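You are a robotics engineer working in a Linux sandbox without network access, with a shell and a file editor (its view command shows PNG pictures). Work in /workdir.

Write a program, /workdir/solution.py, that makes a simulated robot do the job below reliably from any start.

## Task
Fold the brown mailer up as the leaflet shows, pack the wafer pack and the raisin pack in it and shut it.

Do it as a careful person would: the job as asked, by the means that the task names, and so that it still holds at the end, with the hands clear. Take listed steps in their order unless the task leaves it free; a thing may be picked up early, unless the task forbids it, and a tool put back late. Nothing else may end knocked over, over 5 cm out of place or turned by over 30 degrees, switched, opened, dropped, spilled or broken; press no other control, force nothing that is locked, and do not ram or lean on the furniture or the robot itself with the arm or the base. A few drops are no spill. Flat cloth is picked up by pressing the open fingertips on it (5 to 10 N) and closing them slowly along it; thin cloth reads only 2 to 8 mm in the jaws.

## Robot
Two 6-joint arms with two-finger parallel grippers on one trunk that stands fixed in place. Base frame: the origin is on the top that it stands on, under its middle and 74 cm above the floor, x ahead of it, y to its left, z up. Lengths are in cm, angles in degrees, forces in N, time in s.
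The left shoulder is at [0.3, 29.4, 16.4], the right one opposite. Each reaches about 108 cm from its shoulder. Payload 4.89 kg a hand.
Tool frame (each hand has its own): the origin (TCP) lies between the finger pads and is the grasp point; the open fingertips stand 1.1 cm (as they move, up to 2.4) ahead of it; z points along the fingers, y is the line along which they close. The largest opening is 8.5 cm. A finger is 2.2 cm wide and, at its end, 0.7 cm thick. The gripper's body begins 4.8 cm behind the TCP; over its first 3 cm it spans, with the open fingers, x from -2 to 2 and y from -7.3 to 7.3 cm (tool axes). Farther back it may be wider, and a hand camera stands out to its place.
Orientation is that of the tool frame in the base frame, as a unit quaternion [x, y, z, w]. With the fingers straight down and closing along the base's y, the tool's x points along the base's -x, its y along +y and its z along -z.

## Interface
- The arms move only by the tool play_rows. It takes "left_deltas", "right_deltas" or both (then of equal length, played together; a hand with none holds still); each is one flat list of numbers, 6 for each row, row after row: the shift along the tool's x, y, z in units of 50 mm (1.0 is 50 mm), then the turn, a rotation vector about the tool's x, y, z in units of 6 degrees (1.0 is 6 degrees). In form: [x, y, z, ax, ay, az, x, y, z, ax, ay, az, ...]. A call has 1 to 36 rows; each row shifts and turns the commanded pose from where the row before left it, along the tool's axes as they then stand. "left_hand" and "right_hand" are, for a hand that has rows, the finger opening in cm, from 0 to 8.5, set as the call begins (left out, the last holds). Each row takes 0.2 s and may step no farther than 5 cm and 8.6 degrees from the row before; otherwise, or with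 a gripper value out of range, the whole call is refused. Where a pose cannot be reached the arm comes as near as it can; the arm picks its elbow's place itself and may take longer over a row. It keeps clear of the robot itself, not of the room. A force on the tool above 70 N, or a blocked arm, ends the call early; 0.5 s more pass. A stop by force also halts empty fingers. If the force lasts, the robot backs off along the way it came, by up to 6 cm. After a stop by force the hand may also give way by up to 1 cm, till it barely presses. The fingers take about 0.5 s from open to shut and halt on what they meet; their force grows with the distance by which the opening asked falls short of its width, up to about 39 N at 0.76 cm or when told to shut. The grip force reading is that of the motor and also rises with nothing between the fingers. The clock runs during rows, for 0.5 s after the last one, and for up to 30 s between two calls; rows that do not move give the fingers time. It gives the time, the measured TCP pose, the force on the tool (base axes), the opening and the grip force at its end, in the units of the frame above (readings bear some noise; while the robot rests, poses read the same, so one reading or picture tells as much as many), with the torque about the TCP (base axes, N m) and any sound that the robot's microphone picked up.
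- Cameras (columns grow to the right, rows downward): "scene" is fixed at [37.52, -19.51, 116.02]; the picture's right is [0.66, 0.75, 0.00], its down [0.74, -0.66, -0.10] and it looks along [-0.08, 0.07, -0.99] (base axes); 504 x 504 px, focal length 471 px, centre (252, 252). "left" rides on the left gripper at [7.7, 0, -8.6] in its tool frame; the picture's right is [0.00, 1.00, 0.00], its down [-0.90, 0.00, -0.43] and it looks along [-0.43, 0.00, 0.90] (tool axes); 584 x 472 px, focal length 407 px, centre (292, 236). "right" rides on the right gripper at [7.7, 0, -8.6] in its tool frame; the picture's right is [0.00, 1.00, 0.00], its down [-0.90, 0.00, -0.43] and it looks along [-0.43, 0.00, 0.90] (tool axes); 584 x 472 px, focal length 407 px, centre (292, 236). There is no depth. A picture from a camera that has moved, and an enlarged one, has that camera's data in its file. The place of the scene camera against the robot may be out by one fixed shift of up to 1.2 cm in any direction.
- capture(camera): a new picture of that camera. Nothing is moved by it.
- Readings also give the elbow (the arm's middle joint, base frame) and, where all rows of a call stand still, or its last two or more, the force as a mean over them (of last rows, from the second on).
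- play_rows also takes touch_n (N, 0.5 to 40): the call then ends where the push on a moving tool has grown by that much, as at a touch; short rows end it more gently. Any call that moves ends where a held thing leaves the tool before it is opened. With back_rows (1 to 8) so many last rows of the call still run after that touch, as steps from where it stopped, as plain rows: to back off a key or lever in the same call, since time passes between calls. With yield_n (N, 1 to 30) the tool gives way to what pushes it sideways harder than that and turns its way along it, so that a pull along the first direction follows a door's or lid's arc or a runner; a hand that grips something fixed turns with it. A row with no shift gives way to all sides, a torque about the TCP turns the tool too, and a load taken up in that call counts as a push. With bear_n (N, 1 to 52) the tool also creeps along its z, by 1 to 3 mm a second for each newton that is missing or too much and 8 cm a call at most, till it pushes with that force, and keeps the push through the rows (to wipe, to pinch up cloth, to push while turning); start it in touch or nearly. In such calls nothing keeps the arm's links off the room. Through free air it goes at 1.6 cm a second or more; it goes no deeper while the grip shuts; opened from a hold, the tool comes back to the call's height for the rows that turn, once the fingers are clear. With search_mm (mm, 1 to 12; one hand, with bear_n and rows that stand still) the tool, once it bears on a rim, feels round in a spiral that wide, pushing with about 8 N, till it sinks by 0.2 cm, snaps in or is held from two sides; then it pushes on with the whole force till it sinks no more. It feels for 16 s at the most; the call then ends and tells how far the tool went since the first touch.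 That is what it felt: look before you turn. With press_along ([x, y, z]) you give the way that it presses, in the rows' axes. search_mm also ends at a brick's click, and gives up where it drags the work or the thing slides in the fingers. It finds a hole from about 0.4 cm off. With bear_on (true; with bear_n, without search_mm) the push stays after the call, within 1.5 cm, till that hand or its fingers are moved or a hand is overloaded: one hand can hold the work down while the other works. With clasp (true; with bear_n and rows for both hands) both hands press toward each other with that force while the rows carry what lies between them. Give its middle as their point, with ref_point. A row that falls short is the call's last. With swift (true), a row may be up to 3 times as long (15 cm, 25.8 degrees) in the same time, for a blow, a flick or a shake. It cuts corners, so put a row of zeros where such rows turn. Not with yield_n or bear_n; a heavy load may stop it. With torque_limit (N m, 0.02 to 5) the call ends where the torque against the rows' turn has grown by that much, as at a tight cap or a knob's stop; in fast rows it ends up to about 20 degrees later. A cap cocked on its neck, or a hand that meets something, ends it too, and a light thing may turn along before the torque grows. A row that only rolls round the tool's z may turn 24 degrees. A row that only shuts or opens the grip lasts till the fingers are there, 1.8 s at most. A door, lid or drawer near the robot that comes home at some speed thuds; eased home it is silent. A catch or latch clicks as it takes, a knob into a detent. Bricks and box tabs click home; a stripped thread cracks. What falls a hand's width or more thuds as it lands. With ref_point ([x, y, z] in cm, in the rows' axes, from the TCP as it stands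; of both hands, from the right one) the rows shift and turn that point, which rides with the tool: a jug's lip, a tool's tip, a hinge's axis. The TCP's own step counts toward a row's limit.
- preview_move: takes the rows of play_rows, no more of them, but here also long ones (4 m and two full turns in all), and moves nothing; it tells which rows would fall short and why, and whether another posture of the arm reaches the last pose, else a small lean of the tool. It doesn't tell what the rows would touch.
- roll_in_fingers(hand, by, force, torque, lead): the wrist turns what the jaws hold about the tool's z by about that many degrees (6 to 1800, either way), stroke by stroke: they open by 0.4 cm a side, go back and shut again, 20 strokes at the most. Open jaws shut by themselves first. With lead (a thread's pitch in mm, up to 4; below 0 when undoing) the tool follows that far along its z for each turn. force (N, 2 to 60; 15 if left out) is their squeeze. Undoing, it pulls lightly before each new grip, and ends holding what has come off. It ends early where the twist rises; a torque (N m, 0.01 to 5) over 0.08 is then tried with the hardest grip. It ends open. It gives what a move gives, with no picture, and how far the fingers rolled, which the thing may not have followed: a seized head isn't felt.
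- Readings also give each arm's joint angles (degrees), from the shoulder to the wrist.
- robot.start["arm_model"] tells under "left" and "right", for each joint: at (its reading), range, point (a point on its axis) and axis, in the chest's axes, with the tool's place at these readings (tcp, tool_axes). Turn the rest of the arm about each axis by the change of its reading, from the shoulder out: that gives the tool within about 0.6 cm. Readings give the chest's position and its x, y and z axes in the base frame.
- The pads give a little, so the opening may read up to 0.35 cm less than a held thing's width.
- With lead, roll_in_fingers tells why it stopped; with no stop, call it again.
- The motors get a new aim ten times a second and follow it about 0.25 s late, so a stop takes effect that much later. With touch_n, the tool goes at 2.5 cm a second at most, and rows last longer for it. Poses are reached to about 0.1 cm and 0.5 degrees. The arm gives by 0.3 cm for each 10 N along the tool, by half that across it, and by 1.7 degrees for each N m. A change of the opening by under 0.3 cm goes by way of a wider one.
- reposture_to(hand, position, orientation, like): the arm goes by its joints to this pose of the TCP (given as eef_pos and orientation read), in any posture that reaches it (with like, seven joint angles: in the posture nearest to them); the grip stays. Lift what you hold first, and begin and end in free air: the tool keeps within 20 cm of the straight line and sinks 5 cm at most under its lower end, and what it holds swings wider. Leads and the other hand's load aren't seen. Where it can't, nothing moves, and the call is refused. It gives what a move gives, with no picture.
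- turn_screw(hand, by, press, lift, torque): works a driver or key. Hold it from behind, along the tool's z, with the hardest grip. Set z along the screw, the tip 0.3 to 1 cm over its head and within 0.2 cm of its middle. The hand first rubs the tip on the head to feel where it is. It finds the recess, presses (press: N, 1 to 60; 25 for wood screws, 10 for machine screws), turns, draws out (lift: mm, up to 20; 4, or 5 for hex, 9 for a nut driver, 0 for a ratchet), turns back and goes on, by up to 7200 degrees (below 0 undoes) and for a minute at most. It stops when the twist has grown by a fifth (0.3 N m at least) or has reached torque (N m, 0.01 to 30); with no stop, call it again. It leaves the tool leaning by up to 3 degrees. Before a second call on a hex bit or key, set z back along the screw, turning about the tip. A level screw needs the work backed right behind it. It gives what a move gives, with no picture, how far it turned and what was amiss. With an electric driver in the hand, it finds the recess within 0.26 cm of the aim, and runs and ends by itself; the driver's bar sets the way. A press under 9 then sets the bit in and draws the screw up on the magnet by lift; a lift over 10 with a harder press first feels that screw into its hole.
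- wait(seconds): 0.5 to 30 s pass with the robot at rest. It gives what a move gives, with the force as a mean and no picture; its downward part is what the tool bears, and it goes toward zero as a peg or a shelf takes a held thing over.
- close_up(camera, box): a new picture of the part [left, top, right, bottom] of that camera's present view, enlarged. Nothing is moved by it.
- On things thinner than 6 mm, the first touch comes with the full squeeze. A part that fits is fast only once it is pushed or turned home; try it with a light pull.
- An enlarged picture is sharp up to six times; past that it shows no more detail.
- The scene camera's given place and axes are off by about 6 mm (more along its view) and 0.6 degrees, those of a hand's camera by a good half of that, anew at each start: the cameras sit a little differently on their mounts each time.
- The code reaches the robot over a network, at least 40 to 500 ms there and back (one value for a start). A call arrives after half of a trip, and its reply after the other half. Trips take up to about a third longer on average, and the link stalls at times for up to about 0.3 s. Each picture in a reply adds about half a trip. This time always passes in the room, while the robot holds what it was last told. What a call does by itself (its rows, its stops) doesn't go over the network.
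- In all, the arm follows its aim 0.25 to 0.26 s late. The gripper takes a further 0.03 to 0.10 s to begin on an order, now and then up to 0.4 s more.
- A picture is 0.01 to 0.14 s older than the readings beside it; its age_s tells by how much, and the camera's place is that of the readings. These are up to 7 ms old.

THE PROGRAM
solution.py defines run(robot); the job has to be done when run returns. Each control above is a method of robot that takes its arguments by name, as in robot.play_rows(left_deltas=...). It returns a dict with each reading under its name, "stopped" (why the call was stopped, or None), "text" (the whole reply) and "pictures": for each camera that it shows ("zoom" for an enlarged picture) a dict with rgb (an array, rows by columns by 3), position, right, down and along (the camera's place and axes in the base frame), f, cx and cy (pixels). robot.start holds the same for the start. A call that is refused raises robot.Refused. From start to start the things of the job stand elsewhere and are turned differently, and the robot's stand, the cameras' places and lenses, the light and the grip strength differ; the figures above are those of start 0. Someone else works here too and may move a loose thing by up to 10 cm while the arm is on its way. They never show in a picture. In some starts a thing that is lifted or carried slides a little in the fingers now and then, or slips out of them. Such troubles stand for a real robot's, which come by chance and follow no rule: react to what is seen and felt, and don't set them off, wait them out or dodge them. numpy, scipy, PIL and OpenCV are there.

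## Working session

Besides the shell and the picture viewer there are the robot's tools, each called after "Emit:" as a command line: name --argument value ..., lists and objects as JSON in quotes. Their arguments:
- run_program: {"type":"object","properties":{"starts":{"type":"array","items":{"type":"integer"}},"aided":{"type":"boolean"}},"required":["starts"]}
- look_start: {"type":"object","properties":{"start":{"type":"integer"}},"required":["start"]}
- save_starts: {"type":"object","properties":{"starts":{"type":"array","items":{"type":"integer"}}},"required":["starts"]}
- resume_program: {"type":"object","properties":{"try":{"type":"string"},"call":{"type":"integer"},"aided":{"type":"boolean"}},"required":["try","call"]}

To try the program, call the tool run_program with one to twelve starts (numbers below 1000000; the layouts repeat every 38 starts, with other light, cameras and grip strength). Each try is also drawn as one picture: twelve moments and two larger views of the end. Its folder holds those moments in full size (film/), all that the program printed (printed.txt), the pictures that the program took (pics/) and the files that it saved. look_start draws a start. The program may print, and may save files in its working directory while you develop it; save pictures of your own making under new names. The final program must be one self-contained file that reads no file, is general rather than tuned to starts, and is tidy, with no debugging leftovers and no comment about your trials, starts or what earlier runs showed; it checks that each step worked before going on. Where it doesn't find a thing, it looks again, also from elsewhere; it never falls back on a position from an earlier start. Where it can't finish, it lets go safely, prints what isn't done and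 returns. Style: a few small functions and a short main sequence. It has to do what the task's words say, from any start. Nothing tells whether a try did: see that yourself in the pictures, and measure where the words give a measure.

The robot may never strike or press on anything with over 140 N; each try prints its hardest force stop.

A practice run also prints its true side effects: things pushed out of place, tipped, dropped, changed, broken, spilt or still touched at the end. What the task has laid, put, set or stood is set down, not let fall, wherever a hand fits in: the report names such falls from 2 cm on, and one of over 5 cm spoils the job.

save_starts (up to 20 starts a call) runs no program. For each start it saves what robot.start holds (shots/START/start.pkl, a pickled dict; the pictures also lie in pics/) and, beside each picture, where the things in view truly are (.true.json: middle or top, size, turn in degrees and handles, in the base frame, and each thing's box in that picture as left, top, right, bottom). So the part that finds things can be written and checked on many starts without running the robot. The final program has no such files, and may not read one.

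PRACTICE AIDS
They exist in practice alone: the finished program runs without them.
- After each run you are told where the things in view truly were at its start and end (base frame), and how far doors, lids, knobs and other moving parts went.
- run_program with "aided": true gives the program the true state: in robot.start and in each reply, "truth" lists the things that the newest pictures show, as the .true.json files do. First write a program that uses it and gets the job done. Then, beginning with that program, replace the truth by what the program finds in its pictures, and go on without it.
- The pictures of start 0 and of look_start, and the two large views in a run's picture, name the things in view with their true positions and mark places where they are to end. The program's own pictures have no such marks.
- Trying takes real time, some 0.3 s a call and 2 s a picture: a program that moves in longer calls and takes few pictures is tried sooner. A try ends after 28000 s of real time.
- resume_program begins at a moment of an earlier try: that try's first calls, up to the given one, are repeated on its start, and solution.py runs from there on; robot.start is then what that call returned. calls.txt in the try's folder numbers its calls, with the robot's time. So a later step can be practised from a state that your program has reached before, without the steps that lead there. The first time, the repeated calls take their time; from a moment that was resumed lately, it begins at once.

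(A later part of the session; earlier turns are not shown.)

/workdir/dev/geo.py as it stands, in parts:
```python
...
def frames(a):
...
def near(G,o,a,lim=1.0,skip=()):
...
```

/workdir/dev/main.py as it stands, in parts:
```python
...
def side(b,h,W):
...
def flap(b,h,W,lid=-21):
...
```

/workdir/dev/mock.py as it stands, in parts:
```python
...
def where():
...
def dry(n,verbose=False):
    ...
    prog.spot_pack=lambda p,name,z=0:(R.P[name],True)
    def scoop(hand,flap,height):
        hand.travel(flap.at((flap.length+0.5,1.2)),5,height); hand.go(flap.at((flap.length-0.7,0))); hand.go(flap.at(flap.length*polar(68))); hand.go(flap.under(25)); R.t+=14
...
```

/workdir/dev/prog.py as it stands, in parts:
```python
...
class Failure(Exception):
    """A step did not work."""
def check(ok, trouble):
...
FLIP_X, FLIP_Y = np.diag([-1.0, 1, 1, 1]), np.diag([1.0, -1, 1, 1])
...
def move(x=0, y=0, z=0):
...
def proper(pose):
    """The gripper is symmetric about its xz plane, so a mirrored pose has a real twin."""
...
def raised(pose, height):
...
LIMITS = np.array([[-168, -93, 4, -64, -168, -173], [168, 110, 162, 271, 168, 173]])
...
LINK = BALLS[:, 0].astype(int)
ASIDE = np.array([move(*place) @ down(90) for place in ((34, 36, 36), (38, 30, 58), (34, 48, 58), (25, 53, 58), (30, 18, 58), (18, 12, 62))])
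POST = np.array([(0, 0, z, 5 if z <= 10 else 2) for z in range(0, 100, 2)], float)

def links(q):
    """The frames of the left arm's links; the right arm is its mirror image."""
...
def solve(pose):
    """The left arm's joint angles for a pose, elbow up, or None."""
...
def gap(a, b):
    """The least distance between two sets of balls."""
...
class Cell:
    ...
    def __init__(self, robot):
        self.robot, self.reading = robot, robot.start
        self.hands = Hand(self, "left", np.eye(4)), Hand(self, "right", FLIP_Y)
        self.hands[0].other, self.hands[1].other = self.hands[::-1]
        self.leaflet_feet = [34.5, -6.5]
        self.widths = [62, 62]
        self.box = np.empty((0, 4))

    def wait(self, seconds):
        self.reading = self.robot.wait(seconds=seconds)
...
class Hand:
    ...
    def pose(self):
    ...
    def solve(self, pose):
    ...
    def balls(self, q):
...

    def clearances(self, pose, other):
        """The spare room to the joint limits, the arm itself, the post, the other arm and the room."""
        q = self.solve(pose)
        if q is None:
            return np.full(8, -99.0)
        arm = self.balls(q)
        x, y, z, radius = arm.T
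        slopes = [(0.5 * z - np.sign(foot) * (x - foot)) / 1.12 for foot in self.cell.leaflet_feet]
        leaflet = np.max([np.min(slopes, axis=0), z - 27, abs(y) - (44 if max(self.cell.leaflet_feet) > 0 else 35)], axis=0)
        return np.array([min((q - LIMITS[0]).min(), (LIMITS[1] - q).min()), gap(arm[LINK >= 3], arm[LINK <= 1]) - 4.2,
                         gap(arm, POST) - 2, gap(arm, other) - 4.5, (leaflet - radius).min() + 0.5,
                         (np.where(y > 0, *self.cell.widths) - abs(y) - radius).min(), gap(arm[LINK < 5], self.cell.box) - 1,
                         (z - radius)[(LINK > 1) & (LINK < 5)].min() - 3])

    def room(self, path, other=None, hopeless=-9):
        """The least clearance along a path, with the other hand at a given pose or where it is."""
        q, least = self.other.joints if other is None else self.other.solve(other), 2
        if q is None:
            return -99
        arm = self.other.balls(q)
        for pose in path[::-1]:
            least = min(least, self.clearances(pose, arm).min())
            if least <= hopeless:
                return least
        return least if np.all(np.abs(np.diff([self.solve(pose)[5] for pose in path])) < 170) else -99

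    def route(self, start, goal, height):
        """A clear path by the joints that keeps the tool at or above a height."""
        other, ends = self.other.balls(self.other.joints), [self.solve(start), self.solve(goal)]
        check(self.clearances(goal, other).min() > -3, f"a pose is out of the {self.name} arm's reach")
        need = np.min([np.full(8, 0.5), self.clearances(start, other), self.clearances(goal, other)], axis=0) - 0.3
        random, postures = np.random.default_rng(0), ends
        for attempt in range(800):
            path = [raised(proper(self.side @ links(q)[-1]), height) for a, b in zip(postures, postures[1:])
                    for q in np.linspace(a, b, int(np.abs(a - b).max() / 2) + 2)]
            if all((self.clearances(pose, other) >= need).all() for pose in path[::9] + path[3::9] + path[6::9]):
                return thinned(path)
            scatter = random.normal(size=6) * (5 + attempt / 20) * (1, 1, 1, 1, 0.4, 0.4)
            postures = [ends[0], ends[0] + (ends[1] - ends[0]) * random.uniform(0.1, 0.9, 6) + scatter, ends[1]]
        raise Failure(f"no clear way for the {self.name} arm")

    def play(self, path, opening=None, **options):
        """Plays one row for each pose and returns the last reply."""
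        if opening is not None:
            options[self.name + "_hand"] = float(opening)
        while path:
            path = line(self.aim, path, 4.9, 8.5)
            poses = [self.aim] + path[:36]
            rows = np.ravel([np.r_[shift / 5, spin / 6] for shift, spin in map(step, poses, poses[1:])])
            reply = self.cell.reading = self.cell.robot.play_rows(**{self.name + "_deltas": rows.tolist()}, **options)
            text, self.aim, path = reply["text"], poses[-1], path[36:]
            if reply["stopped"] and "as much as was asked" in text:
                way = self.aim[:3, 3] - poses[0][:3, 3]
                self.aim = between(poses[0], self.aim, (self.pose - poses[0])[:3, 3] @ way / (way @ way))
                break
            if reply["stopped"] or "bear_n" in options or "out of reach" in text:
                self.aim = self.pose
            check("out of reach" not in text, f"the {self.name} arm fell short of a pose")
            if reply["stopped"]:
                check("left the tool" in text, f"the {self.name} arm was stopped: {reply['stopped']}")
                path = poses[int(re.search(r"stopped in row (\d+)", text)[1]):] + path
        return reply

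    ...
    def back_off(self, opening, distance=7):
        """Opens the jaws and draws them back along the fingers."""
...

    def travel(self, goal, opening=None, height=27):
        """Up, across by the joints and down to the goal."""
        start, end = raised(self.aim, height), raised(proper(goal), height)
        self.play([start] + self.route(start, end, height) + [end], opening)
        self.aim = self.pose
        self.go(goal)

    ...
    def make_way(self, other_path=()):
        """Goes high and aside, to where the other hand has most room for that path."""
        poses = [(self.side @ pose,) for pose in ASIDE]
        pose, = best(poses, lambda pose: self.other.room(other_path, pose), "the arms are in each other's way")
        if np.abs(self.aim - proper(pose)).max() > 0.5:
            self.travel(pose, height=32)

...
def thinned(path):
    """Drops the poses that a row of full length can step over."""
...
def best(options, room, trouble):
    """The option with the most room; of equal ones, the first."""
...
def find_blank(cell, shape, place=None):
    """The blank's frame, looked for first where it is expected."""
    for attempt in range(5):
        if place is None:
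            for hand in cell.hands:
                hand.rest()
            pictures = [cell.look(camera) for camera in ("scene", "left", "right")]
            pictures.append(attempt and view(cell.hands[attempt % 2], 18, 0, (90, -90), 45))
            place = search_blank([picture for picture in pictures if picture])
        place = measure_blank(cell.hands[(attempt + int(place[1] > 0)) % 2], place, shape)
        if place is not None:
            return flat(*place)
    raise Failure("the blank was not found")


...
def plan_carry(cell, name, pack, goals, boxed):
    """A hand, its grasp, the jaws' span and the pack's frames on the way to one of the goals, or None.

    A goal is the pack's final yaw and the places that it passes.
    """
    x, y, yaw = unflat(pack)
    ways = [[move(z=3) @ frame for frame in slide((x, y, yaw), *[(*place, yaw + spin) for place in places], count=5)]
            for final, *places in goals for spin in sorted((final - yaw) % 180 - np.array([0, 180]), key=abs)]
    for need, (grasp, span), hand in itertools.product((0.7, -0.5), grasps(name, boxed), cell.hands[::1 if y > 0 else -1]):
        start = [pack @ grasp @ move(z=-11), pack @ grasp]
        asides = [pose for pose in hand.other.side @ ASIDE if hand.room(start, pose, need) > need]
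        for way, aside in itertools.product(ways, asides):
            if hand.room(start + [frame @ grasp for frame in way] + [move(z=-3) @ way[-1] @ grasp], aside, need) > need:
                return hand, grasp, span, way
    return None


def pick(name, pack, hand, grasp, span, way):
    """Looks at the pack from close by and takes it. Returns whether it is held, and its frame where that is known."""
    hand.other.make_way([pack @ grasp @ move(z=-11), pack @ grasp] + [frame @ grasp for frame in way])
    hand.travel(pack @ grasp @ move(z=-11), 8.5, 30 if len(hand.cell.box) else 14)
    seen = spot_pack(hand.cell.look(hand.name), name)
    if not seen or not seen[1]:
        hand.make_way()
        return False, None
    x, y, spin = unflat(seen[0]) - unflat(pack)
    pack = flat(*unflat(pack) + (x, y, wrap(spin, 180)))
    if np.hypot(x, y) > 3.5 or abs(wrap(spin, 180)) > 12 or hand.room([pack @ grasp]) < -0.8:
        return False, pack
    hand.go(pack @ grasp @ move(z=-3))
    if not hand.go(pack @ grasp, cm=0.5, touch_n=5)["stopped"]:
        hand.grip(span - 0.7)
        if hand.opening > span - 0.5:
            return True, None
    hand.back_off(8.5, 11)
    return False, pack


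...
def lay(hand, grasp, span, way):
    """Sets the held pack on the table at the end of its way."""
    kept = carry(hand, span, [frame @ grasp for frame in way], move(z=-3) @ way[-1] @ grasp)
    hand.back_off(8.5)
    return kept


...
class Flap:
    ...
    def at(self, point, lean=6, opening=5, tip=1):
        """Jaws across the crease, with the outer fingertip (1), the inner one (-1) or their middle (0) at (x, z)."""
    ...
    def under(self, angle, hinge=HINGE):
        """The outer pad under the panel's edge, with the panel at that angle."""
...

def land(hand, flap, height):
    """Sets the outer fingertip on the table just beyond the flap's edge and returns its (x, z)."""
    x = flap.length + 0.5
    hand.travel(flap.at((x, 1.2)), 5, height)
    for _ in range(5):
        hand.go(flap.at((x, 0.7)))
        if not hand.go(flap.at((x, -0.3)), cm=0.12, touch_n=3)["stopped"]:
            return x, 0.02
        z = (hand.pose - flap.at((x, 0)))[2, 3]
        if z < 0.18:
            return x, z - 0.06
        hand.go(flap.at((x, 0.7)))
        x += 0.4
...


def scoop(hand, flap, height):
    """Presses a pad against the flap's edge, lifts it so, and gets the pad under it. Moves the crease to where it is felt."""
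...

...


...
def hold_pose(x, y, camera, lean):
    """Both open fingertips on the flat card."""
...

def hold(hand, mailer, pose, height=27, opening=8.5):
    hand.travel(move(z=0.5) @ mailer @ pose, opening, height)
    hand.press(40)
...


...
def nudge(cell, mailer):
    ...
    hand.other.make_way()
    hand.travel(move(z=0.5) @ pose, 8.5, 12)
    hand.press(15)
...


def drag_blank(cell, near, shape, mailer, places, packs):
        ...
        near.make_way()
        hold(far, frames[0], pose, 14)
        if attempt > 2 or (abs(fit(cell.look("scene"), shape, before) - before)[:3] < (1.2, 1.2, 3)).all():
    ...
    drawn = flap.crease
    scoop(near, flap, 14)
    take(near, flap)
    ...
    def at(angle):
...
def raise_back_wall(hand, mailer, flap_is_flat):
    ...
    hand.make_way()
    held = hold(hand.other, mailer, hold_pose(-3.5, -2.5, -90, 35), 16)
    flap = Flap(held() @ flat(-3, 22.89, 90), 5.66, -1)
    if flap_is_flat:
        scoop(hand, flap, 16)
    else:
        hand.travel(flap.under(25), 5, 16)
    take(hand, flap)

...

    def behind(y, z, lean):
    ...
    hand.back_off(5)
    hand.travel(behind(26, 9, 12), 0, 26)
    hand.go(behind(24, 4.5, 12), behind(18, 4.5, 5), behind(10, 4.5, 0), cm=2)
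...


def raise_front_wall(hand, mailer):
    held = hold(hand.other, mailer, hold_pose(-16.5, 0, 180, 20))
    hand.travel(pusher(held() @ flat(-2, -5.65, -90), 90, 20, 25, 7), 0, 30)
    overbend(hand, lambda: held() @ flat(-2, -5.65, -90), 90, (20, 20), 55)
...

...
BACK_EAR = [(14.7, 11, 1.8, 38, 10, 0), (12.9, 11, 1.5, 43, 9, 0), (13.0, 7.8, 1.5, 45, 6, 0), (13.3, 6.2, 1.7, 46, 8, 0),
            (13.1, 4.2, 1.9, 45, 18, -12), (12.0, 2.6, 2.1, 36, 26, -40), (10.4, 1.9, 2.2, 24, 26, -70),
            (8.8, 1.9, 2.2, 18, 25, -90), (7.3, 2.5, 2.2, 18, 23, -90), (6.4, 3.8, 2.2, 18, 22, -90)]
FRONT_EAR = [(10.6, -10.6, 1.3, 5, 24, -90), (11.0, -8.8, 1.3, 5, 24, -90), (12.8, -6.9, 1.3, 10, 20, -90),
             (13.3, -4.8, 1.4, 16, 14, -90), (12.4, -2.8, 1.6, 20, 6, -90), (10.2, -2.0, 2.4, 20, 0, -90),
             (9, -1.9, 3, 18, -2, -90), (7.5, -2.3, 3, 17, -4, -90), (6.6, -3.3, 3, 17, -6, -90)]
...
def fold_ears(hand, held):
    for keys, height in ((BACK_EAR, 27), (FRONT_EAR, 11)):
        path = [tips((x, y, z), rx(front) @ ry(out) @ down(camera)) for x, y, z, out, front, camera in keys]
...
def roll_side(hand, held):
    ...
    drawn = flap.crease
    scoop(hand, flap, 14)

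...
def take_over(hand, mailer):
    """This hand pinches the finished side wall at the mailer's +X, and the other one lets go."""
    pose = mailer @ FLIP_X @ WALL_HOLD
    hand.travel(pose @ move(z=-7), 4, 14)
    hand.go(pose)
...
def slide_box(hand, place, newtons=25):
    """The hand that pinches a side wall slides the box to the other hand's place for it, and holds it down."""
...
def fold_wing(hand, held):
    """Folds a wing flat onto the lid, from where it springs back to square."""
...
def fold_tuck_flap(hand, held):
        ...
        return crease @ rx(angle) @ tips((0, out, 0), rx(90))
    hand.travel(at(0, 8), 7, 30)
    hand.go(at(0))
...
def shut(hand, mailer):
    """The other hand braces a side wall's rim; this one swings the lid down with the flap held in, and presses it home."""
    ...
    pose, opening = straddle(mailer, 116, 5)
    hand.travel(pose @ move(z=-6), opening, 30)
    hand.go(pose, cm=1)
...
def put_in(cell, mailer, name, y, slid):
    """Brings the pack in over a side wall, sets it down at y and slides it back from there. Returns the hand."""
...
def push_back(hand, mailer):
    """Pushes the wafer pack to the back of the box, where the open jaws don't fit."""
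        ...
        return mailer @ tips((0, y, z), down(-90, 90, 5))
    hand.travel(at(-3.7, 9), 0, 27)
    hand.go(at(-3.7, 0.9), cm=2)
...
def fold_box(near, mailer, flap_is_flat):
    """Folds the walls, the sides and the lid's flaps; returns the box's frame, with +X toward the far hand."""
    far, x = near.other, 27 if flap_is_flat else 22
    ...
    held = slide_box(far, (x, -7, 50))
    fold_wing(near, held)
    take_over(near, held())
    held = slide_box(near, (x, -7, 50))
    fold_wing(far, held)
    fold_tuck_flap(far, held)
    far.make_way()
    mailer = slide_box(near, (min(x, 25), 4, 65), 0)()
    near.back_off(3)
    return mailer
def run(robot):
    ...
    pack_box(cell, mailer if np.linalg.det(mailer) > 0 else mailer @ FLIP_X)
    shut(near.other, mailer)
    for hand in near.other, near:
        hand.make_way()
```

```bash
cd /workdir; cat > /tmp/dbg.py <<'E'
import sys; sys.path.insert(0,'/workdir/dev')
import mock, prog
from prog import *
np.set_printoptions(precision=1,suppress=True,linewidth=160)
route=Hand.route
def r(s,start,goal,height):
    o=s.other.balls(s.other.joints)
    try: return route(s,start,goal,height)
    except Failure:
        print(s.name,'other',s.other.pose[:3,3],s.other.joints,'lim self post other leaf wall box low')
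        for q in np.linspace(s.solve(start),s.solve(goal),9):
            P=raised(proper(s.side@links(q)[-1]),height); print(P[:3,3],P[:3,2],q,s.clearances(P,o))
        raise
Hand.route=r
mock.dry(int(sys.argv[1]))
E
python /tmp/dbg.py 5 & python /tmp/dbg.py 0 > /tmp/o0; python /tmp/dbg.py 16 >> /tmp/o0; python /tmp/dbg.py 32 >> /tmp/o0; wait; cat /tmp/o0
```

```text
left other [29.7 12.2  1.6] [  42.6   35.2   95.4  105.7   64.5 -137.1] lim self post other leaf wall box low
[13.8 14.4 28.3] [ 0.  0. -1.] [ 46.4 -34.  122.8  88.7  90.  -49.6] [39.2 15.8 11.4 11.6  2.8 32.1 98.  43.1]
[12.2 14.  27.9] [ 0.  0. -1.] [ 51.2 -33.8 123.3  89.8  91.5 -33.6] [38.7 16.   9.4 13.2  2.  30.8 98.  43.2]
[10.5 13.7 27.6] [ 0.  0. -1.] [ 56.  -33.5 123.8  90.8  92.9 -17.6] [38.2 15.5  7.5 13.3  1.3 29.6 98.  43.3]
[ 8.8 13.5 27.3] [ 0.1  0.  -1. ] [ 60.7 -33.3 124.2  91.9  94.4  -1.6] [37.8 15.1  6.  13.4  0.7 28.5 98.  43.4]
[ 7.1 13.3 27. ] [ 0.1  0.  -1. ] [ 65.5 -33.  124.7  92.9  95.9  14.4] [37.3 15.   4.8 14.   0.1 27.5 98.  43.5]
[ 5.3 13.3 26.7] [ 0.1  0.  -1. ] [ 70.3 -32.8 125.2  93.9  97.4  30.4] [36.8 15.2  3.9 14.9 -0.3 26.8 98.  43.4]
[ 3.6 13.4 26.5] [ 0.2  0.  -1. ] [ 75.1 -32.5 125.7  95.   98.8  46.4] [36.3 16.   3.4 16.2 -0.7 26.1 98.  43. ]
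[ 1.9 13.5 26.2] [ 0.2 -0.  -1. ] [ 79.9 -32.2 126.2  96.  100.3  62.4] [35.8 16.   3.3 17.8 -0.9 25.7 98.  42.6]
[ 0.1 13.8 26. ] [ 0.2 -0.  -1. ] [ 84.7 -32.  126.7  97.1 101.8  78.4] [35.3 15.5  3.6 19.7  0.  25.3 98.  42.2]
5 FAIL no clear way for the left arm @fold_box>raise_back_wall>travel>r>route 195s 74 calls cpu 18 wP:r15 rP:l30 drag l | 
right other [20.6  5.3  7.2] [ 42.4  -4.9 152.8 170.2  81.  -20.8] lim self post other leaf wall box low
[ 34. -36.  36.] [ 0. -0. -1.] [ -15.8  -32.8  110.9   78.1   90.  -105.8] [51.1 19.8 15.3 20.5  7.4 10.6  3.9 43.6]
[ 33.4 -32.2  34.9] [ 0. -0. -1.] [ -5.4 -33.6 113.7  83.1  92.5 -99.1] [48.3 20.  15.1 20.6  7.4 13.3  5.  43.3]
[ 32.3 -28.4  34. ] [ 0.1 -0.1 -1. ] [  4.9 -34.3 116.4  88.1  95.1 -92.4] [45.6 20.  14.4 21.4  7.4 14.   7.  43. ]
[ 30.5 -24.7  33.1] [ 0.2 -0.1 -1. ] [ 15.3 -35.1 119.2  93.1  97.6 -85.7] [42.8 19.5 14.6 22.9  7.4 10.7  9.4 42.7]
[ 28.1 -21.2  32.3] [ 0.3 -0.1 -1. ] [ 25.6 -35.8 122.   98.1 100.1 -79. ] [40.  19.1 15.5 24.   6.5  6.2 12.1 42.4]
[ 25.2 -18.   31.6] [ 0.3 -0.  -0.9] [ 36.  -36.6 124.7 103.1 102.6 -72.3] [37.3 18.1 15.9 20.5  5.4  1.8 14.9 42. ]
[ 21.7 -15.3  31. ] [ 0.4  0.  -0.9] [ 46.4 -37.3 127.5 108.1 105.2 -65.6] [34.5 17.  11.8 17.6  3.5 -2.3 17.4 41.7]
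[ 17.7 -13.1  30.5] [ 0.4  0.1 -0.9] [ 56.7 -38.1 130.2 113.2 107.7 -58.9] [31.8 15.8  9.  15.3  1.9 -5.9 18.9 41. ]
[ 13.3 -11.6  30. ] [ 0.5  0.2 -0.9] [ 67.1 -38.8 133.  118.2 110.2 -52.2] [29.  14.5  7.7 14.2  0.7 -9.  19.4 39.3]
0 FAIL a pose is out of the right arm's reach @shut>travel>r>route>chk 648s 238 calls cpu 7 rP:l30 drag l wB:r12 rB:l8 | raise_back_wall>overbend:l:other=-2.0 fold_tuck_flap>travel:r:wall=-2.2
left other [ 34. -36.  36.] [ -15.8  -32.8  110.9   78.1   90.  -105.8] lim self post other leaf wall box low
[34. 36. 36.] [ 0.  0. -1.] [ -15.8  -32.8  110.9   78.1   90.  -105.8] [51.1 19.8 15.3 27.7  6.7 43.6 98.  43.6]
[32.6 30.3 33. ] [-0.1  0.  -1. ] [ -2.4 -29.  112.5  78.4  91.4 -94.2] [49.5 18.8 14.8 32.6  6.7 46.9 98.  45.1]
[29.8 24.9 30.1] [-0.2  0.1 -1. ] [ 11.1 -25.2 114.1  78.7  92.9 -82.6] [47.9 17.8 14.4 37.3  6.7 46.6 98.  46.4]
[25.6 20.3 27.1] [-0.2  0.2 -1. ] [ 24.5 -21.4 115.7  79.   94.3 -71. ] [46.3 16.8 15.4 37.4  6.7 43.5 98.  43.1]
[20.4 16.9 24.3] [-0.2  0.3 -0.9] [ 38.  -17.6 117.3  79.3  95.7 -59.4] [44.7 15.7 15.7 30.7  4.3 41.7 98.  39.5]
[14.4 14.9 21.5] [-0.2  0.4 -0.9] [ 51.4 -13.8 118.9  79.7  97.2 -47.8] [43.1 14.7  9.5 23.6  2.  41.3 98.  35.7]
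[ 8.1 14.5 18.8] [-0.1  0.5 -0.9] [ 64.8 -10.  120.5  80.   98.6 -36.2] [41.5 13.8  1.9 15.9  0.2 42.  98.  32. ]
[ 2.1 15.7 16.3] [ 0.1  0.6 -0.8] [ 78.3  -6.1 122.   80.3 100.  -24.6] [40.  12.8 -7.  11.8 -0.8 43.6 98.  28.1]
[-3.3 18.4 14. ] [ 0.2  0.6 -0.7] [ 91.7  -2.3 123.6  80.6 101.5 -13. ] [38.4 11.8  0.9 14.   1.9 45.3 98.  24.3]
16 FAIL no clear way for the left arm @fetch>drag>drag_blank>park>move_pack>pick>pick>travel>r>route 51s 22 calls cpu 17 wP:r30 | 
right other [34. 36. 36.] [ -15.8  -32.8  110.9   78.1   90.  -105.8] lim self post other leaf wall box low
[ 34. -36.  36.] [ 0. -0. -1.] [ -15.8  -32.8  110.9   78.1   90.  -105.8] [51.1 19.8 15.3 27.7  8.1 10.6  3.9 43.6]
[ 31.1 -29.5  35. ] [-0.1 -0.  -1. ] [ -0.2 -31.3 111.   76.4  91.9 -96.1] [51.  19.  14.6 33.4  8.1 14.   5.9 44.2]
[ 26.8 -24.1  34. ] [-0.1 -0.1 -1. ] [ 15.3 -29.8 111.1  74.8  93.8 -86.3] [50.9 18.3 14.6 37.7  8.1 11.5  9.4 44.8]
[ 21.4 -20.   33.2] [-0.1 -0.2 -1. ] [ 30.9 -28.2 111.2  73.2  95.7 -76.6] [50.8 17.5 16.2 35.9  7.1  6.5 13.5 45.3]
[ 15.3 -17.4  32.4] [-0.1 -0.3 -1. ] [ 46.4 -26.7 111.3  71.5  97.5 -66.8] [50.7 16.8 11.9 29.8  4.2  2.5 17.4 45.9]
[  8.9 -16.5  31.7] [ 0.  -0.3 -0.9] [ 62.  -25.2 111.5  69.9  99.4 -57.1] [50.5 16.2  3.7 22.3  1.9 -0.2 19.3 46.4]
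[  2.6 -17.1  31.1] [ 0.1 -0.4 -0.9] [ 77.5 -23.7 111.6  68.2 101.3 -47.3] [50.4 15.5 -0.5 17.4  0.6 -1.6 19.4 46.1]
[ -3.1 -19.3  30.5] [ 0.2 -0.4 -0.9] [ 93.1 -22.1 111.7  66.6 103.2 -37.6] [50.3 15.   5.2 17.2  2.3 -2.3 19.4 44.8]
[ -8.1 -22.6  30. ] [ 0.4 -0.3 -0.9] [108.7 -20.6 111.8  64.9 105.1 -27.8] [50.2 14.4 10.6 22.   5.4 -4.4 19.4 43.5]
32 FAIL a pose is out of the right arm's reach @pack_box>put_in>move_pack>pick>pick>travel>r>route>chk 551s 201 calls cpu 9 rP:l55 drag l | raise_back_wall>overbend:l:other=-2.0 fold_tuck_flap>travel:r:wall=-2.2
```

```bash
cd /workdir; python - <<'E'
p='dev/prog.py'; s=open(p).read()
a=s.index("    def clearances(self"); b=s.index("    def play(self")
s=s[:a]+'''    def clearances(self, pose, other):
        """The spare room to the joint limits, the arm itself, the post, the other arm, leaflet, walls, table and box."""
        q = self.solve(pose)
        if q is None:
            return np.full(9, -99.0)
        arm = self.balls(q)
        x, y, z, radius = arm[LINK > 1].T
        slopes = [(0.5 * z - np.sign(foot) * (x - foot)) / 1.12 for foot in self.cell.leaflet_feet]
        leaflet = np.max([np.min(slopes, axis=0), z - 27, abs(y) - np.where(x > 20, 44, 34)], axis=0)
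        return np.array([min((q - LIMITS[0]).min(), (LIMITS[1] - q).min()), gap(arm[LINK >= 3], arm[LINK <= 1]) - 4.2,
                         gap(arm, POST) - 2, gap(arm, other) - 4.5, (leaflet - radius).min() + 0.5,
                         (np.where(y > 0, *self.cell.widths) - abs(y) - radius).min(), (arm[LINK < 5][-40:] @ (0, 0, 1, -1)).min() - 3,
                         gap(arm[LINK < 5], self.cell.box) - 1, gap(arm[LINK == 5], self.cell.box) - 2])

    def room(self, path, other=None, hopeless=-9):
        """The least clearance along a path, with the other hand at a given pose or where it is. The tool may be in the box."""
        q, least = self.other.joints if other is None else self.other.solve(other), 2
        if q is None:
            return -99
        arm = self.other.balls(q)
        for pose in path[::-1]:
            least = min(least, self.clearances(pose, arm)[:-1].min())
            if least <= hopeless:
                return least
        return least if np.all(np.abs(np.diff([self.solve(pose)[5] for pose in path])) < 170) else -99

    def route(self, start, goal, height):
        """A clear path by the joints that keeps the tool at or above a height. Detours grow from both ends till they meet."""
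        def poses(a, b, spacing):
            return (raised(proper(self.side @ links(q)[-1]), height)
                    for q in np.linspace(a, b, int(np.abs(a - b).max() / spacing) + 2))

        def clear(a, b):
            return all((self.clearances(pose, other) >= need).all() for pose in poses(b, a, 4))
        other, random = self.other.balls(self.other.joints), np.random.default_rng(0)
        check(self.room([goal]) > -3, f"a pose is out of the {self.name} arm's reach")
        need = np.min([np.full(9, 0.5), self.clearances(start, other), self.clearances(goal, other)], axis=0) - 0.3
        trees = [[self.solve(start)]], [[self.solve(goal)]]
        for attempt in range(1500):
            own, others = trees[attempt % 2], trees[1 - attempt % 2]
            branch = own[random.integers(len(own)) * (attempt > 60)]
            branch = branch + [branch[-1] + random.normal(size=6) * (15, 15, 15, 15, 6, 6) * (attempt > 0)]
            if clear(*branch[-2:]):
                own.append(branch)
                rest = min(others, key=lambda other: np.abs(other[-1] - branch[-1]).max() + 15 * len(other))
                if clear(branch[-1], rest[-1]):
                    postures = (branch + rest[::-1])[::-1 if attempt % 2 else 1]
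                    return thinned([pose for a, b in zip(postures, postures[1:]) for pose in poses(a, b, 2)])
        raise Failure(f"no clear way for the {self.name} arm")

'''+s[b:]
s=s.replace("(arm[LINK < 5][-40:] @ (0, 0, 1, -1)).min() - 3,","(arm[LINK == 3] @ (0, 0, 1, -1)).min() - 3,")
s=s.replace('''        pose, = best(poses, lambda pose: self.other.room(other_path, pose), "the arms are in each other's way")
''','''        pose, = best(poses, lambda pose: min(self.room([pose]), self.other.room(other_path, pose)), "the arms are in each other's way")
''')
s=s.replace("        start = [pack @ grasp @ move(z=-11), pack @ grasp]\n","        start = [raised(pack @ grasp @ move(z=-11), 14), pack @ grasp]\n")
s=s.replace("8.5, 30 if len(hand.cell.box) else 14)","8.5, 14)")
s=s.replace("    hand.back_off(8.5)\n    return kept","    hand.back_off(8.5)\n    hand.make_way()\n    return kept")
s=s.replace('''    fold_wing(near, held)
    take_over(near, held())
    held = slide_box(near, (x, -7, 50))
    fold_wing(far, held)
    fold_tuck_flap(far, held)
    far.make_way()
    mailer = slide_box(near, (min(x, 25), 4, 65), 0)()
''','''    fold_wing(near, held)
    fold_tuck_flap(near, held)
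    take_over(near, held())
    fold_wing(far, slide_box(near, (x, -7, 50)))
    far.make_way()
    mailer = slide_box(near, (min(x, 25), -4, 115), 0)() @ FLIP_X
''')
s=s.replace("returns the box's frame, with +X toward the far hand.","returns the box's frame.")
s=s.replace("    shut(near.other, mailer)\n    for hand in near.other, near:","    shut(near, mailer)\n    for hand in near, near.other:")
open(p,'w').write(s)
E
cat > dev/allmock.sh <<'E'
cd /workdir; n=$#; h=$(( (n+1)/2 ))
(timeout 560 python dev/mock.py ${@:1:$h} > /tmp/m1.txt 2>&1 & timeout 560 python dev/mock.py ${@:$h+1} > /tmp/m2.txt 2>&1; wait); cat /tmp/m1.txt /tmp/m2.txt | sed 's/raise_back_wall>overbend:l:other=-2.0//'
E
bash dev/allmock.sh 5 0 1 2 4 6 7 9 10 11 12 13 14 15 16 19 20 21 22 23 24 25 26 28 29 30 31 32 34
```

```text
5 ok 687s 265 calls cpu 8 wP:r15 rP:l30 drag l wB:r15 rB:l8 | 
0 ok 680s 254 calls cpu 9 rP:l30 drag l wB:r12 rB:l8 | 
1 ok 683s 263 calls cpu 8 wP:r55 rP:l30 drag l wB:r15 rB:l8 | 
Traceback (most recent call last):
  File "/workdir/dev/mock.py", line 61, in <module>
    for n in sys.argv[1:]: dry(int(n))
                           ~~~^^^^^^^^
  File "/workdir/dev/mock.py", line 56, in dry
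    try: prog.run(R); end='ok'
         ~~~~~~~~^^^
  File "/workdir/dev/prog.py", line 1097, in run
    near, mailer, flap_is_flat = fetch(cell)
                                 ~~~~~^^^^^^
  File "/workdir/dev/prog.py", line 798, in fetch
    place = drag_blank(cell, near, panels(flap=50 * backwards), mailer, places, packs)
  File "/workdir/dev/mock.py", line 45, in drag
    p=saved['drag_blank'](*a,**k); R.M=flat(*p); R.log.append('drag '+a[1].name[0]); return p
  File "/workdir/dev/prog.py", line 750, in drag_blank
    park(cell, name)
    ~~~~^^^^^^^^^^^^
  File "/workdir/dev/prog.py", line 604, in park
    move_pack(cell, name, lambda side: [(easy + spin, *[(27, 30 * side)] * via, (28, 45.5 * side))
    ~~~~~~~~~^^^^^^^^^^^^^^^^^^^^^^^^^^^^^^^^^^^^^^^^^^^^^^^^^^^^^^^^^^^^^^^^^^^^^^^^^^^^^^^^^^^^^
  File "/workdir/dev/prog.py", line 596, in move_pack
    if held and (deliver if direct else lay)(*plan) and direct:
                ~~~~~~~~~~~~~~~~~~~~~~~~~~~~^^^^^^^
  File "/workdir/dev/prog.py", line 581, in lay
    hand.make_way()
    ~~~~~~~~~~~~~^^
  File "/workdir/dev/prog.py", line 319, in make_way
    self.travel(pose, height=32)
    ~~~~~~~~~~~^^^^^^^^^^^^^^^^^
  File "/workdir/dev/prog.py", line 307, in travel
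    self.play([start] + self.route(start, end, height) + [end], opening)
                        ~~~~~~~~~~^^^^^^^^^^^^^^^^^^^^
  File "/workdir/dev/prog.py", line 262, in route
    branch = branch + [branch[-1] + random.normal(size=6) * (15, 15, 15, 15, 6, 6) * (attempt > 0)]
                       ~~~~~~~~~~~^~~~~~~~~~~~~~~~~~~~~~~~~~~~~~~~~~~~~~~~~~~~~~~~~~~~~~~~~~~~~~~~
TypeError: unsupported operand type(s) for +: 'NoneType' and 'float'
19 ok 707s 277 calls cpu 9 wP:r42 rP:l15 drag l wB:r15 rH:l15 rB:r0 | 
20 ok 706s 277 calls cpu 10 wP:r15 rP:l15 drag l wB:r15 rH:l15 rB:r0 | 
21 ok 694s 265 calls cpu 9 wP:r30t20 rP:l30 drag l wB:r15 rB:l8 | drag_blank>make_way>travel:r:wall=-2.4 
22 FAIL the blank could not be brought within reach @fetch>drag>drag_blank 153s 63 calls cpu 2 rP:l15 nudge nudge nudge nudge nudge | 
Traceback (most recent call last):
  File "/workdir/dev/mock.py", line 61, in <module>
    for n in sys.argv[1:]: dry(int(n))
                           ~~~^^^^^^^^
  File "/workdir/dev/mock.py", line 56, in dry
    try: prog.run(R); end='ok'
         ~~~~~~~~^^^
  File "/workdir/dev/prog.py", line 1097, in run
    near, mailer, flap_is_flat = fetch(cell)
                                 ~~~~~^^^^^^
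  File "/workdir/dev/prog.py", line 798, in fetch
    place = drag_blank(cell, near, panels(flap=50 * backwards), mailer, places, packs)
  File "/workdir/dev/mock.py", line 45, in drag
    p=saved['drag_blank'](*a,**k); R.M=flat(*p); R.log.append('drag '+a[1].name[0]); return p
  File "/workdir/dev/prog.py", line 750, in drag_blank
    park(cell, name)
    ~~~~^^^^^^^^^^^^
  File "/workdir/dev/prog.py", line 604, in park
    move_pack(cell, name, lambda side: [(easy + spin, *[(27, 30 * side)] * via, (28, 45.5 * side))
    ~~~~~~~~~^^^^^^^^^^^^^^^^^^^^^^^^^^^^^^^^^^^^^^^^^^^^^^^^^^^^^^^^^^^^^^^^^^^^^^^^^^^^^^^^^^^^^
  File "/workdir/dev/prog.py", line 596, in move_pack
    if held and (deliver if direct else lay)(*plan) and direct:
                ~~~~~~~~~~~~~~~~~~~~~~~~~~~~^^^^^^^
  File "/workdir/dev/prog.py", line 581, in lay
    hand.make_way()
    ~~~~~~~~~~~~~^^
  File "/workdir/dev/prog.py", line 319, in make_way
    self.travel(pose, height=32)
    ~~~~~~~~~~~^^^^^^^^^^^^^^^^^
  File "/workdir/dev/prog.py", line 307, in travel
    self.play([start] + self.route(start, end, height) + [end], opening)
                        ~~~~~~~~~~^^^^^^^^^^^^^^^^^^^^
  File "/workdir/dev/prog.py", line 262, in route
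    branch = branch + [branch[-1] + random.normal(size=6) * (15, 15, 15, 15, 6, 6) * (attempt > 0)]
                       ~~~~~~~~~~~^~~~~~~~~~~~~~~~~~~~~~~~~~~~~~~~~~~~~~~~~~~~~~~~~~~~~~~~~~~~~~~~
TypeError: unsupported operand type(s) for +: 'NoneType' and 'float'
```

```bash
cd /workdir; python - <<'E'
p='dev/prog.py'; s=open(p).read()
def rep(a,b,n=1):
    global s
    assert s.count(a)>=1,a
    s=s.replace(a,b)
rep("        self.box = np.empty((0, 4))\n","        self.box = np.empty((0, 4))\n        self.height = LOW\n")
rep("POST = np.array(","LOW, HIGH = 14, 29  # the tool travels over the flat blank, or over the raised lid\nPOST = np.array(")
rep('''    def travel(self, goal, opening=None, height=27):
        """Up, across by the joints and down to the goal."""
''','''    def travel(self, goal, opening=None, height=None):
        """Up, across by the joints and down to the goal."""
        height = height or self.cell.height
''')
rep("self.travel(pose, height=32)","self.travel(pose)")
rep("move(z=-11), 14), pack @ grasp]","move(z=-11), LOW), pack @ grasp]")
rep("move(z=-11), 8.5, 14)","move(z=-11), 8.5)")
rep("def land(hand, flap, height):","def land(hand, flap, height):")
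rep("def scoop(hand, flap, height):","def scoop(hand, flap, height=LOW):")
rep("def hold(hand, mailer, pose, height=27, opening=8.5):\n    hand.travel(move(z=0.5) @ mailer @ pose, opening, height)","def hold(hand, mailer, pose, opening=8.5):\n    hand.travel(move(z=0.5) @ mailer @ pose, opening)")
rep("hand.travel(move(z=0.5) @ pose, 8.5, 12)","hand.travel(move(z=0.5) @ pose, 8.5)")
rep("hold(far, frames[0], pose, 14)","hold(far, frames[0], pose)")
rep("scoop(near, flap, 14)","scoop(near, flap)")
rep("hold_pose(-3.5, -2.5, -90, 35), 16)","hold_pose(-3.5, -2.5, -90, 35))")
rep("scoop(hand, flap, 16)","scoop(hand, flap)")
rep("hand.travel(flap.under(25), 5, 16)","hand.travel(flap.under(25), 5)")
rep("    hand.travel(behind(26, 9, 12), 0, 26)","    hand.cell.height = HIGH\n    hand.travel(behind(26, 9, 12), 0, 26)")
rep("90, 20, 25, 7), 0, 30)","90, 20, 25, 7), 0)")
rep("((BACK_EAR, 27), (FRONT_EAR, 11))","((BACK_EAR, HIGH), (FRONT_EAR, 11))")
rep("scoop(hand, flap, 14)","scoop(hand, flap)")
rep("hand.travel(pose @ move(z=-7), 4, 14)","hand.travel(pose @ move(z=-7), 4, LOW)")
rep("hand.travel(at(0, 8), 7, 30)","hand.travel(at(0, 8), 7)")
rep("move(z=-6), opening, 30)","move(z=-6), opening)")
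rep("hand.travel(at(-3.7, 9), 0, 27)","hand.travel(at(-3.7, 9), 0)")
rep('''    for hand in cell.hands:
        hand.make_way()
    push_back(put_in(cell, mailer, "wafer", 0, 0), mailer)
    put_in(cell, mailer, "raisin", -2.7, 0.9)
''','''    for hand in cell.hands:
        hand.make_way()
    cell.height = LOW
    push_back(put_in(cell, mailer, "wafer", 0, 0), mailer)
    put_in(cell, mailer, "raisin", -2.7, 0.9).make_way()
    cell.height = HIGH
''')
rep("        trees = [[self.solve(start)]], [[self.solve(goal)]]\n","        trees = [[self.solve(start)]], [[self.solve(goal)]]\n")
rep("check(self.room([goal]) > -3, f","check(self.room([goal]) > -3 and self.solve(start) is not None, f")
open(p,'w').write(s)
E
bash dev/allmock.sh 5 0 1 2 4 6 7 9 10 11 12 13 14 15 16 19 20 21 22 23 24 25 26 28 29 30 31 32 34
```

```text
Traceback (most recent call last):
  File "/workdir/dev/mock.py", line 61, in <module>
    for n in sys.argv[1:]: dry(int(n))
                           ~~~^^^^^^^^
  File "/workdir/dev/mock.py", line 56, in dry
    try: prog.run(R); end='ok'
         ~~~~~~~~^^^
  File "/workdir/dev/prog.py", line 1103, in run
    near, mailer, flap_is_flat = fetch(cell)
                                 ~~~~~^^^^^^
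  File "/workdir/dev/prog.py", line 801, in fetch
    place = drag_blank(cell, near, panels(flap=50 * backwards), mailer, places, packs)
  File "/workdir/dev/mock.py", line 45, in drag
    p=saved['drag_blank'](*a,**k); R.M=flat(*p); R.log.append('drag '+a[1].name[0]); return p
  File "/workdir/dev/prog.py", line 767, in drag_blank
    scoop(near, flap)
    ~~~~~^^^^^^^^^^^^
TypeError: dry.<locals>.scoop() missing 1 required positional argument: 'height'
Traceback (most recent call last):
  File "/workdir/dev/mock.py", line 61, in <module>
    for n in sys.argv[1:]: dry(int(n))
                           ~~~^^^^^^^^
  File "/workdir/dev/mock.py", line 56, in dry
    try: prog.run(R); end='ok'
         ~~~~~~~~^^^
  File "/workdir/dev/prog.py", line 1103, in run
    near, mailer, flap_is_flat = fetch(cell)
                                 ~~~~~^^^^^^
  File "/workdir/dev/prog.py", line 801, in fetch
    place = drag_blank(cell, near, panels(flap=50 * backwards), mailer, places, packs)
  File "/workdir/dev/mock.py", line 45, in drag
    p=saved['drag_blank'](*a,**k); R.M=flat(*p); R.log.append('drag '+a[1].name[0]); return p
  File "/workdir/dev/prog.py", line 767, in drag_blank
    scoop(near, flap)
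    ~~~~~^^^^^^^^^^^^
TypeError: dry.<locals>.scoop() missing 1 required positional argument: 'height'
```

```bash
cd /workdir; sed -i 's/def scoop(hand,flap,height):/def scoop(hand,flap,height=14):/' dev/mock.py; sed -n 75,170p dev/lib.py; ls runs/074_start5 runs/074_start5/pics | head -40; tail -5 runs/074_start5/calls.txt; cat runs/074_start5/printed.txt | tail -8 | cut -c1-300
```

```text
            r=s.take(s.r.play_rows(**a)); s.n+=1
            x=' | '.join(t for t in notes(r).split(' | ') if not t.startswith('hardest press'))
            if x and 'as much as was asked' not in x: print('   !',x)
            if 'out of reach' in x or 'blocked' in x or 'passed its limit' in x: s.show('FAIL'); raise SystemExit
            if r['stopped'] and 'as much as was asked' in x:
                for h in paths:
                    d=s.cmd[h][:3,3]-cur[h][:3,3]; s.cmd[h]=interp(cur[h],s.cmd[h],(s.pose(h)[:3,3]-cur[h][:3,3])@d/(d@d))
            elif r['stopped'] or 'bear_n' in kw or 'yield_n' in kw or 'out of reach' in x:
                for h in paths: s.cmd[h]=s.pose(h)
            if r['stopped'] or 'out of reach' in x: break
        return r
    def line(s,h,goals,cm=4,deg=7,start=None):
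        c=s.cmd[h] if start is None else start; out=[]
        if isinstance(goals,np.ndarray): goals=[goals]
        for G in map(proper,goals):
            n=nsteps(c,G,cm,deg); out+=[interp(c,G,(k+1)/n) for k in range(n)]; c=G
        return out
    def go(s,cm=4,deg=7,grip={},kw={},**goals):
        return s.play({h:s.line(h,g,cm,deg) for h,g in goals.items()},grip,**kw)
    def q(s,h): return np.delete(s.last[h+'_joint angles'],2)
    def jline(s,h,goals):
        q=ik(h,s.cmd[h]); out=[]
        if isinstance(goals,np.ndarray): goals=[goals]
        for G in map(proper,goals):
            g=ik(h,G); assert g is not None and (g>LIM[:,0]).all() and (g<LIM[:,1]).all(),(h,g)
            n=1
            while True:
                seg=[fk(h,q+(g-q)*k/n) for k in range(n+1)]
                if all(nsteps(a,b,4.2,7.5)==1 for a,b in zip(seg,seg[1:])): break
                n+=1
            out+=seg[1:]; q=g
        return out
    def jgo(s,grip={},**goals):
        return s.play({h:s.jline(h,g) for h,g in goals.items()},grip)
    def mailer(s):
        t=s.things['brown mailer']; return T(Rz(t['yaw']),t['centre'][:2]+[0])
    def wait(s,t): s.n+=1; return s.take(s.r.wait(seconds=t))
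    def hold(s,h,n=10):
        return s.play({h:[s.cmd[h]]*5},bear_n=n,bear_on=True,press_along=fl(s.cmd[h][:3,:3].T@(0,0,-1)))
    def shift(s,h,d,**k):
        P=s.cmd[h].copy(); P[:3,3]+=d; return s.go(**{h:P},**k)
    def show(s,tag='',hs=H):
        tr={t['name']:t for t in s.reply.get('truth') or []}
        a=' '.join(f"{''.join(w[0] for w in n.split()[2:]) if 'lid'!=n.split()[-1] else 'lid'}={t['now']:.0f}" for n,t in sorted(tr.items()) if 'now' in t and abs(t['now'])>0.5)
        m=tr.get('brown mailer',{})
        f=lambda v,d=1:','.join(f'{x:.{d}f}' for x in v)
        now={''.join(w[0] for w in n.split()[2:]) if 'lid'!=n.split()[-1] else 'lid':round(t['now']) for n,t in sorted(tr.items()) if 'now' in t}
        old=s.__dict__.setdefault('angles',{}); a=' '.join(f'{k}={v}' for k,v in now.items() if abs(v-old.get(k,0))>1 or len(hs)>1 and abs(v)>1)
        old.update({k:v for k,v in now.items() if abs(v-old.get(k,0))>1})
        ms=f"M{f(m['centre'][:2])},{m['yaw']:.0f}"+(f" tilt{m['tilt']}" if m.get('tilt') else '') if m else ''
        if ms==getattr(s,'ms',None): ms=''
        elif ms: s.ms=ms
        print(f"[{s.n}] {tag}",*[f"{h[0]}:{f(s.last[h+'_eef_pos'])} e{f(s.pose(h)[:3,3]-s.cmd[h][:3,3])} F{f(s.force(h),0)} o{s.last[h+'_opening']}" for h in hs],'|',ms,a)
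TIP=2.38
def tipped(R,p,off=(0,0,TIP)):
    return T(R,np.asarray(p,float)-R@np.asarray(off,float))
def lean(cam,toward,deg):
    """fingers down, camera toward azimuth cam, then the wrist leans deg toward azimuth toward"""
    a=np.radians(toward)
    return rot((-np.sin(a),np.cos(a),0),deg)@down(cam)

def preview(b,**goals):
    a={}
    for h,G in goals.items(): a[h+'_deltas']=[float(x) for x in row(b.pose(h),G)]
    return b.r.preview_move(**a)
def fl(v): return [float(x) for x in v]
def tipz(o): return 2.38+5.7*(np.sqrt(1-(o/11.4-0.106)**2)-0.9944)
def project(c,P):
    d=np.asarray(P,float)-c['position']; z=d@np.asarray(c['along'])
    return np.stack([c['cx']+c['f']*(d@np.asarray(c['right']))/z,c['cy']+c['f']*(d@np.asarray(c['down']))/z],-1)
def loadpic(f):
    from PIL import Image
    c=json.load(open(f[:-4]+'.json')); c['rgb']=np.array(Image.open(f).convert('RGB')); return c
def rectify(c,O,U,V,u0,u1,v0,v1,s,grid=0):
    import cv2
    u,v=np.meshgrid(np.arange(u0,u1,1/s),np.arange(v1,v0,-1/s))
    px=(project(c,np.asarray(O)+u[...,None]*np.asarray(U)+v[...,None]*np.asarray(V))-0.5).astype(np.float32)
    im=cv2.remap(c['rgb'],px[...,0],px[...,1],cv2.INTER_CUBIC)
    if grid:
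        o=im.copy()
        for a in np.arange(np.ceil(u0/grid)*grid,u1,grid):
            x=int(round((a-u0)*s)); cv2.line(o,(x,0),(x,im.shape[0]),(0,255,255),1); cv2.putText(im,f'{a:g}',(x+1,12),0,0.4,(255,0,0),1)
        for a in np.arange(np.ceil(v0/grid)*grid,v1,grid):
            y=int(round((v1-a)*s)); cv2.line(o,(0,y),(im.shape[1],y),(0,255,255),1); cv2.putText(im,f'{a:g}',(1,y-1),0,0.4,(255,0,0),1)
        im=(im*0.75+o*0.25).astype(np.uint8)
    return im
def sync(b,*hs):
    for h in hs or H: b.cmd[h]=b.pose(h)
up=lambda z:T(p=(0,0,z))
def settle(b,h,G,cm=0.25):
    """reach G as measured"""
    b.go(**{h:G},cm=cm); sync(b,h); e=G[:3,3]-b.pose(h)[:3,3]
    if np.abs(e).max()>0.04: b.go(**{h:G},cm=cm)
def press(b,h,n):
    b.shift(h,(0,0,-0.7),cm=0.12); b.hold(h,n)
def tipin(b,h,M,off): return (np.linalg.inv(M)@b.pose(h)@(*off,1))[:3]
runs/074_start5:
calls.txt
film
film.png
pics
printed.txt
solution.py

runs/074_start5/pics:
317_zoom.json
317_zoom.png
258 516.6 s play_rows
259 518.1 s play_rows
260 520.1 s play_rows
261 530.7 s wait
262 530.8 s close_up
[3] e 3 r:28.6,-4.5,9.2 e-0.1,-0.0,0.0 F1,0,2 o4.35 |  lid=93 tf=84
[4] e 0 r:28.6,-4.5,8.8 e-0.1,-0.0,0.0 F1,1,2 o4.35 |  lid=96 tf=82
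[5] e -3 r:28.6,-4.5,8.5 e-0.1,-0.0,0.1 F-0,-0,4 o4.35 |  lid=99 tf=80
[7] shut l:20.7,5.2,7.3 e0.0,-0.0,-0.0 F-3,5,30 o8.64 r:28.5,-4.6,11.3 e-0.1,-0.1,-0.1 F-1,-1,0 o4.35 |  bw=84 fw=84 llw=97 low=90 lwt=78 lid=99 rbe=91 riw=98 rlw=97 row=90 rwt=81 tf=80
[8] later l:20.7,5.2,7.3 e0.0,-0.0,-0.0 F-2,3,30 o8.64 r:28.5,-4.6,11.3 e-0.1,-0.1,-0.1 F-0,0,1 o4.35 |  bw=84 fw=84 llw=97 low=90 lwt=78 lid=99 rbe=91 riw=98 rlw=97 row=90 rwt=81 tf=80
   ! stopped in row 2 (left hand): the held thing left the tool; the commanded pose is now the measured one
[11] free l:20.6,5.2,7.9 e0.0,0.0,0.0 F-1,-0,0 o8.51 r:30.0,-24.9,27.7 e-0.0,0.1,-0.3 F1,-0,-0 o4.35 |  bw=84 fw=84 lbe=90 llw=97 lwt=78 lid=98 rbe=89 riw=98 rlw=97 row=90 rwt=81 tf=80
[14] end l:30.1,24.9,28.1 e0.1,-0.1,0.1 F-0,0,-0 o8.51 r:30.0,-24.9,27.7 e-0.0,0.1,-0.3 F1,-0,-0 o4.35 |  bw=84 fw=84 lbe=90 llw=97 low=90 lwt=78 lid=98 riw=98 rlw=97 row=90 rwt=81 tf=80
```

```bash
cd /workdir; bash dev/allmock.sh 5 0 1 2 4 6 7 9 10 11 12 13 14 15 16 19 20 21 22 23 24 25 26 28 29 30 31 32 34
```

```text
5 ok 683s 265 calls cpu 10 wP:r15 rP:l30 drag l wB:r15 rB:l8 | 
0 ok 677s 254 calls cpu 9 rP:l30 drag l wB:r12 rB:l8 | 
1 ok 679s 263 calls cpu 9 wP:r55 rP:l30 drag l wB:r15 rB:l8 | 
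2 ok 725s 283 calls cpu 10 wP:r42 rP:r15 drag l wB:r15 rH:l15 rB:r0 | 
4 ok 689s 265 calls cpu 9 rP:l30 drag l wH:r15t20 wB:r15 rB:l8 | 
6 ok 675s 263 calls cpu 8 wP:r15 rP:l30 drag l wB:r15 rB:l8 | 
7 ok 721s 283 calls cpu 8 wP:l15 rP:l15 drag l wB:r15 rH:l15 rB:r0 | 
9 ok 732s 285 calls cpu 9 wP:r42 rP:r15 drag l wB:r15 rH:l15 rB:r0 | 
10 ok 720s 283 calls cpu 7 wP:l15 rP:l15 drag l wB:r15 rH:l15 rB:r0 | 
11 ok 667s 256 calls cpu 7 rP:l30 drag l wB:l12 rB:l8 |  move_pack>deliver>carry:l:low=-0.7
12 ok 683s 263 calls cpu 5 wP:r15 rP:l42 drag l wB:r15 rB:l8 | 
13 ok 698s 269 calls cpu 7 wP:l15 rP:r30 drag l wB:r15 rB:l8 | 
14 ok 725s 283 calls cpu 7 wP:r30 rP:r15 drag l wB:r15 rH:l15 rB:r0 | 
15 ok 683s 263 calls cpu 6 wP:r15 rP:l42 drag l wB:r15 rB:l8 | 
16 ok 686s 263 calls cpu 7 wP:r30 rP:l30 drag l wB:r15 rB:l8 | 
19 ok 707s 279 calls cpu 12 wP:r42 rP:l15 drag l wB:r15 rH:l15 rB:r0 | 
20 ok 705s 279 calls cpu 11 wP:r15 rP:l15 drag l wB:r15 rH:l15 rB:r0 | 
21 ok 690s 265 calls cpu 10 wP:r30t20 rP:l30 drag l wB:r15 rB:l8 | 
22 FAIL the blank could not be brought within reach @fetch>drag>drag_blank 152s 63 calls cpu 4 rP:l15 nudge nudge nudge nudge nudge | 
23 ok 660s 255 calls cpu 10 rP:r30 drag l wB:r30 rB:l8 | 
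24 ok 729s 285 calls cpu 8 wP:r42 rP:r15 drag l wB:r15 rH:l15 rB:r0 | 
25 ok 723s 283 calls cpu 8 wP:l15 rP:l15 drag l wB:r15 rH:l15 rB:r0 | 
26 ok 683s 263 calls cpu 7 wP:r15 rP:l42 drag l wB:r15 rB:l8 | 
28 ok 692s 267 calls cpu 7 wP:l15 rP:l30 drag l wB:r15 rB:l8 | 
29 ok 686s 263 calls cpu 8 wP:r30 rP:l42 drag l wB:r15 rB:l8 | 
30 ok 697s 267 calls cpu 6 wP:l15 rP:l42 drag l wB:r15 rB:l8 | 
31 ok 728s 285 calls cpu 6 wP:r15 rP:r15 drag l wB:r15 rH:l15 rB:r0 | 
32 ok 694s 266 calls cpu 8 rP:l55 drag l wH:r42t-20 wB:l15 rB:l8 | 
34 ok 758s 292 calls cpu 10 rP:l15 nudge drag l wH:r42t38 wB:l15 rH:l15 rB:r0 | 
```

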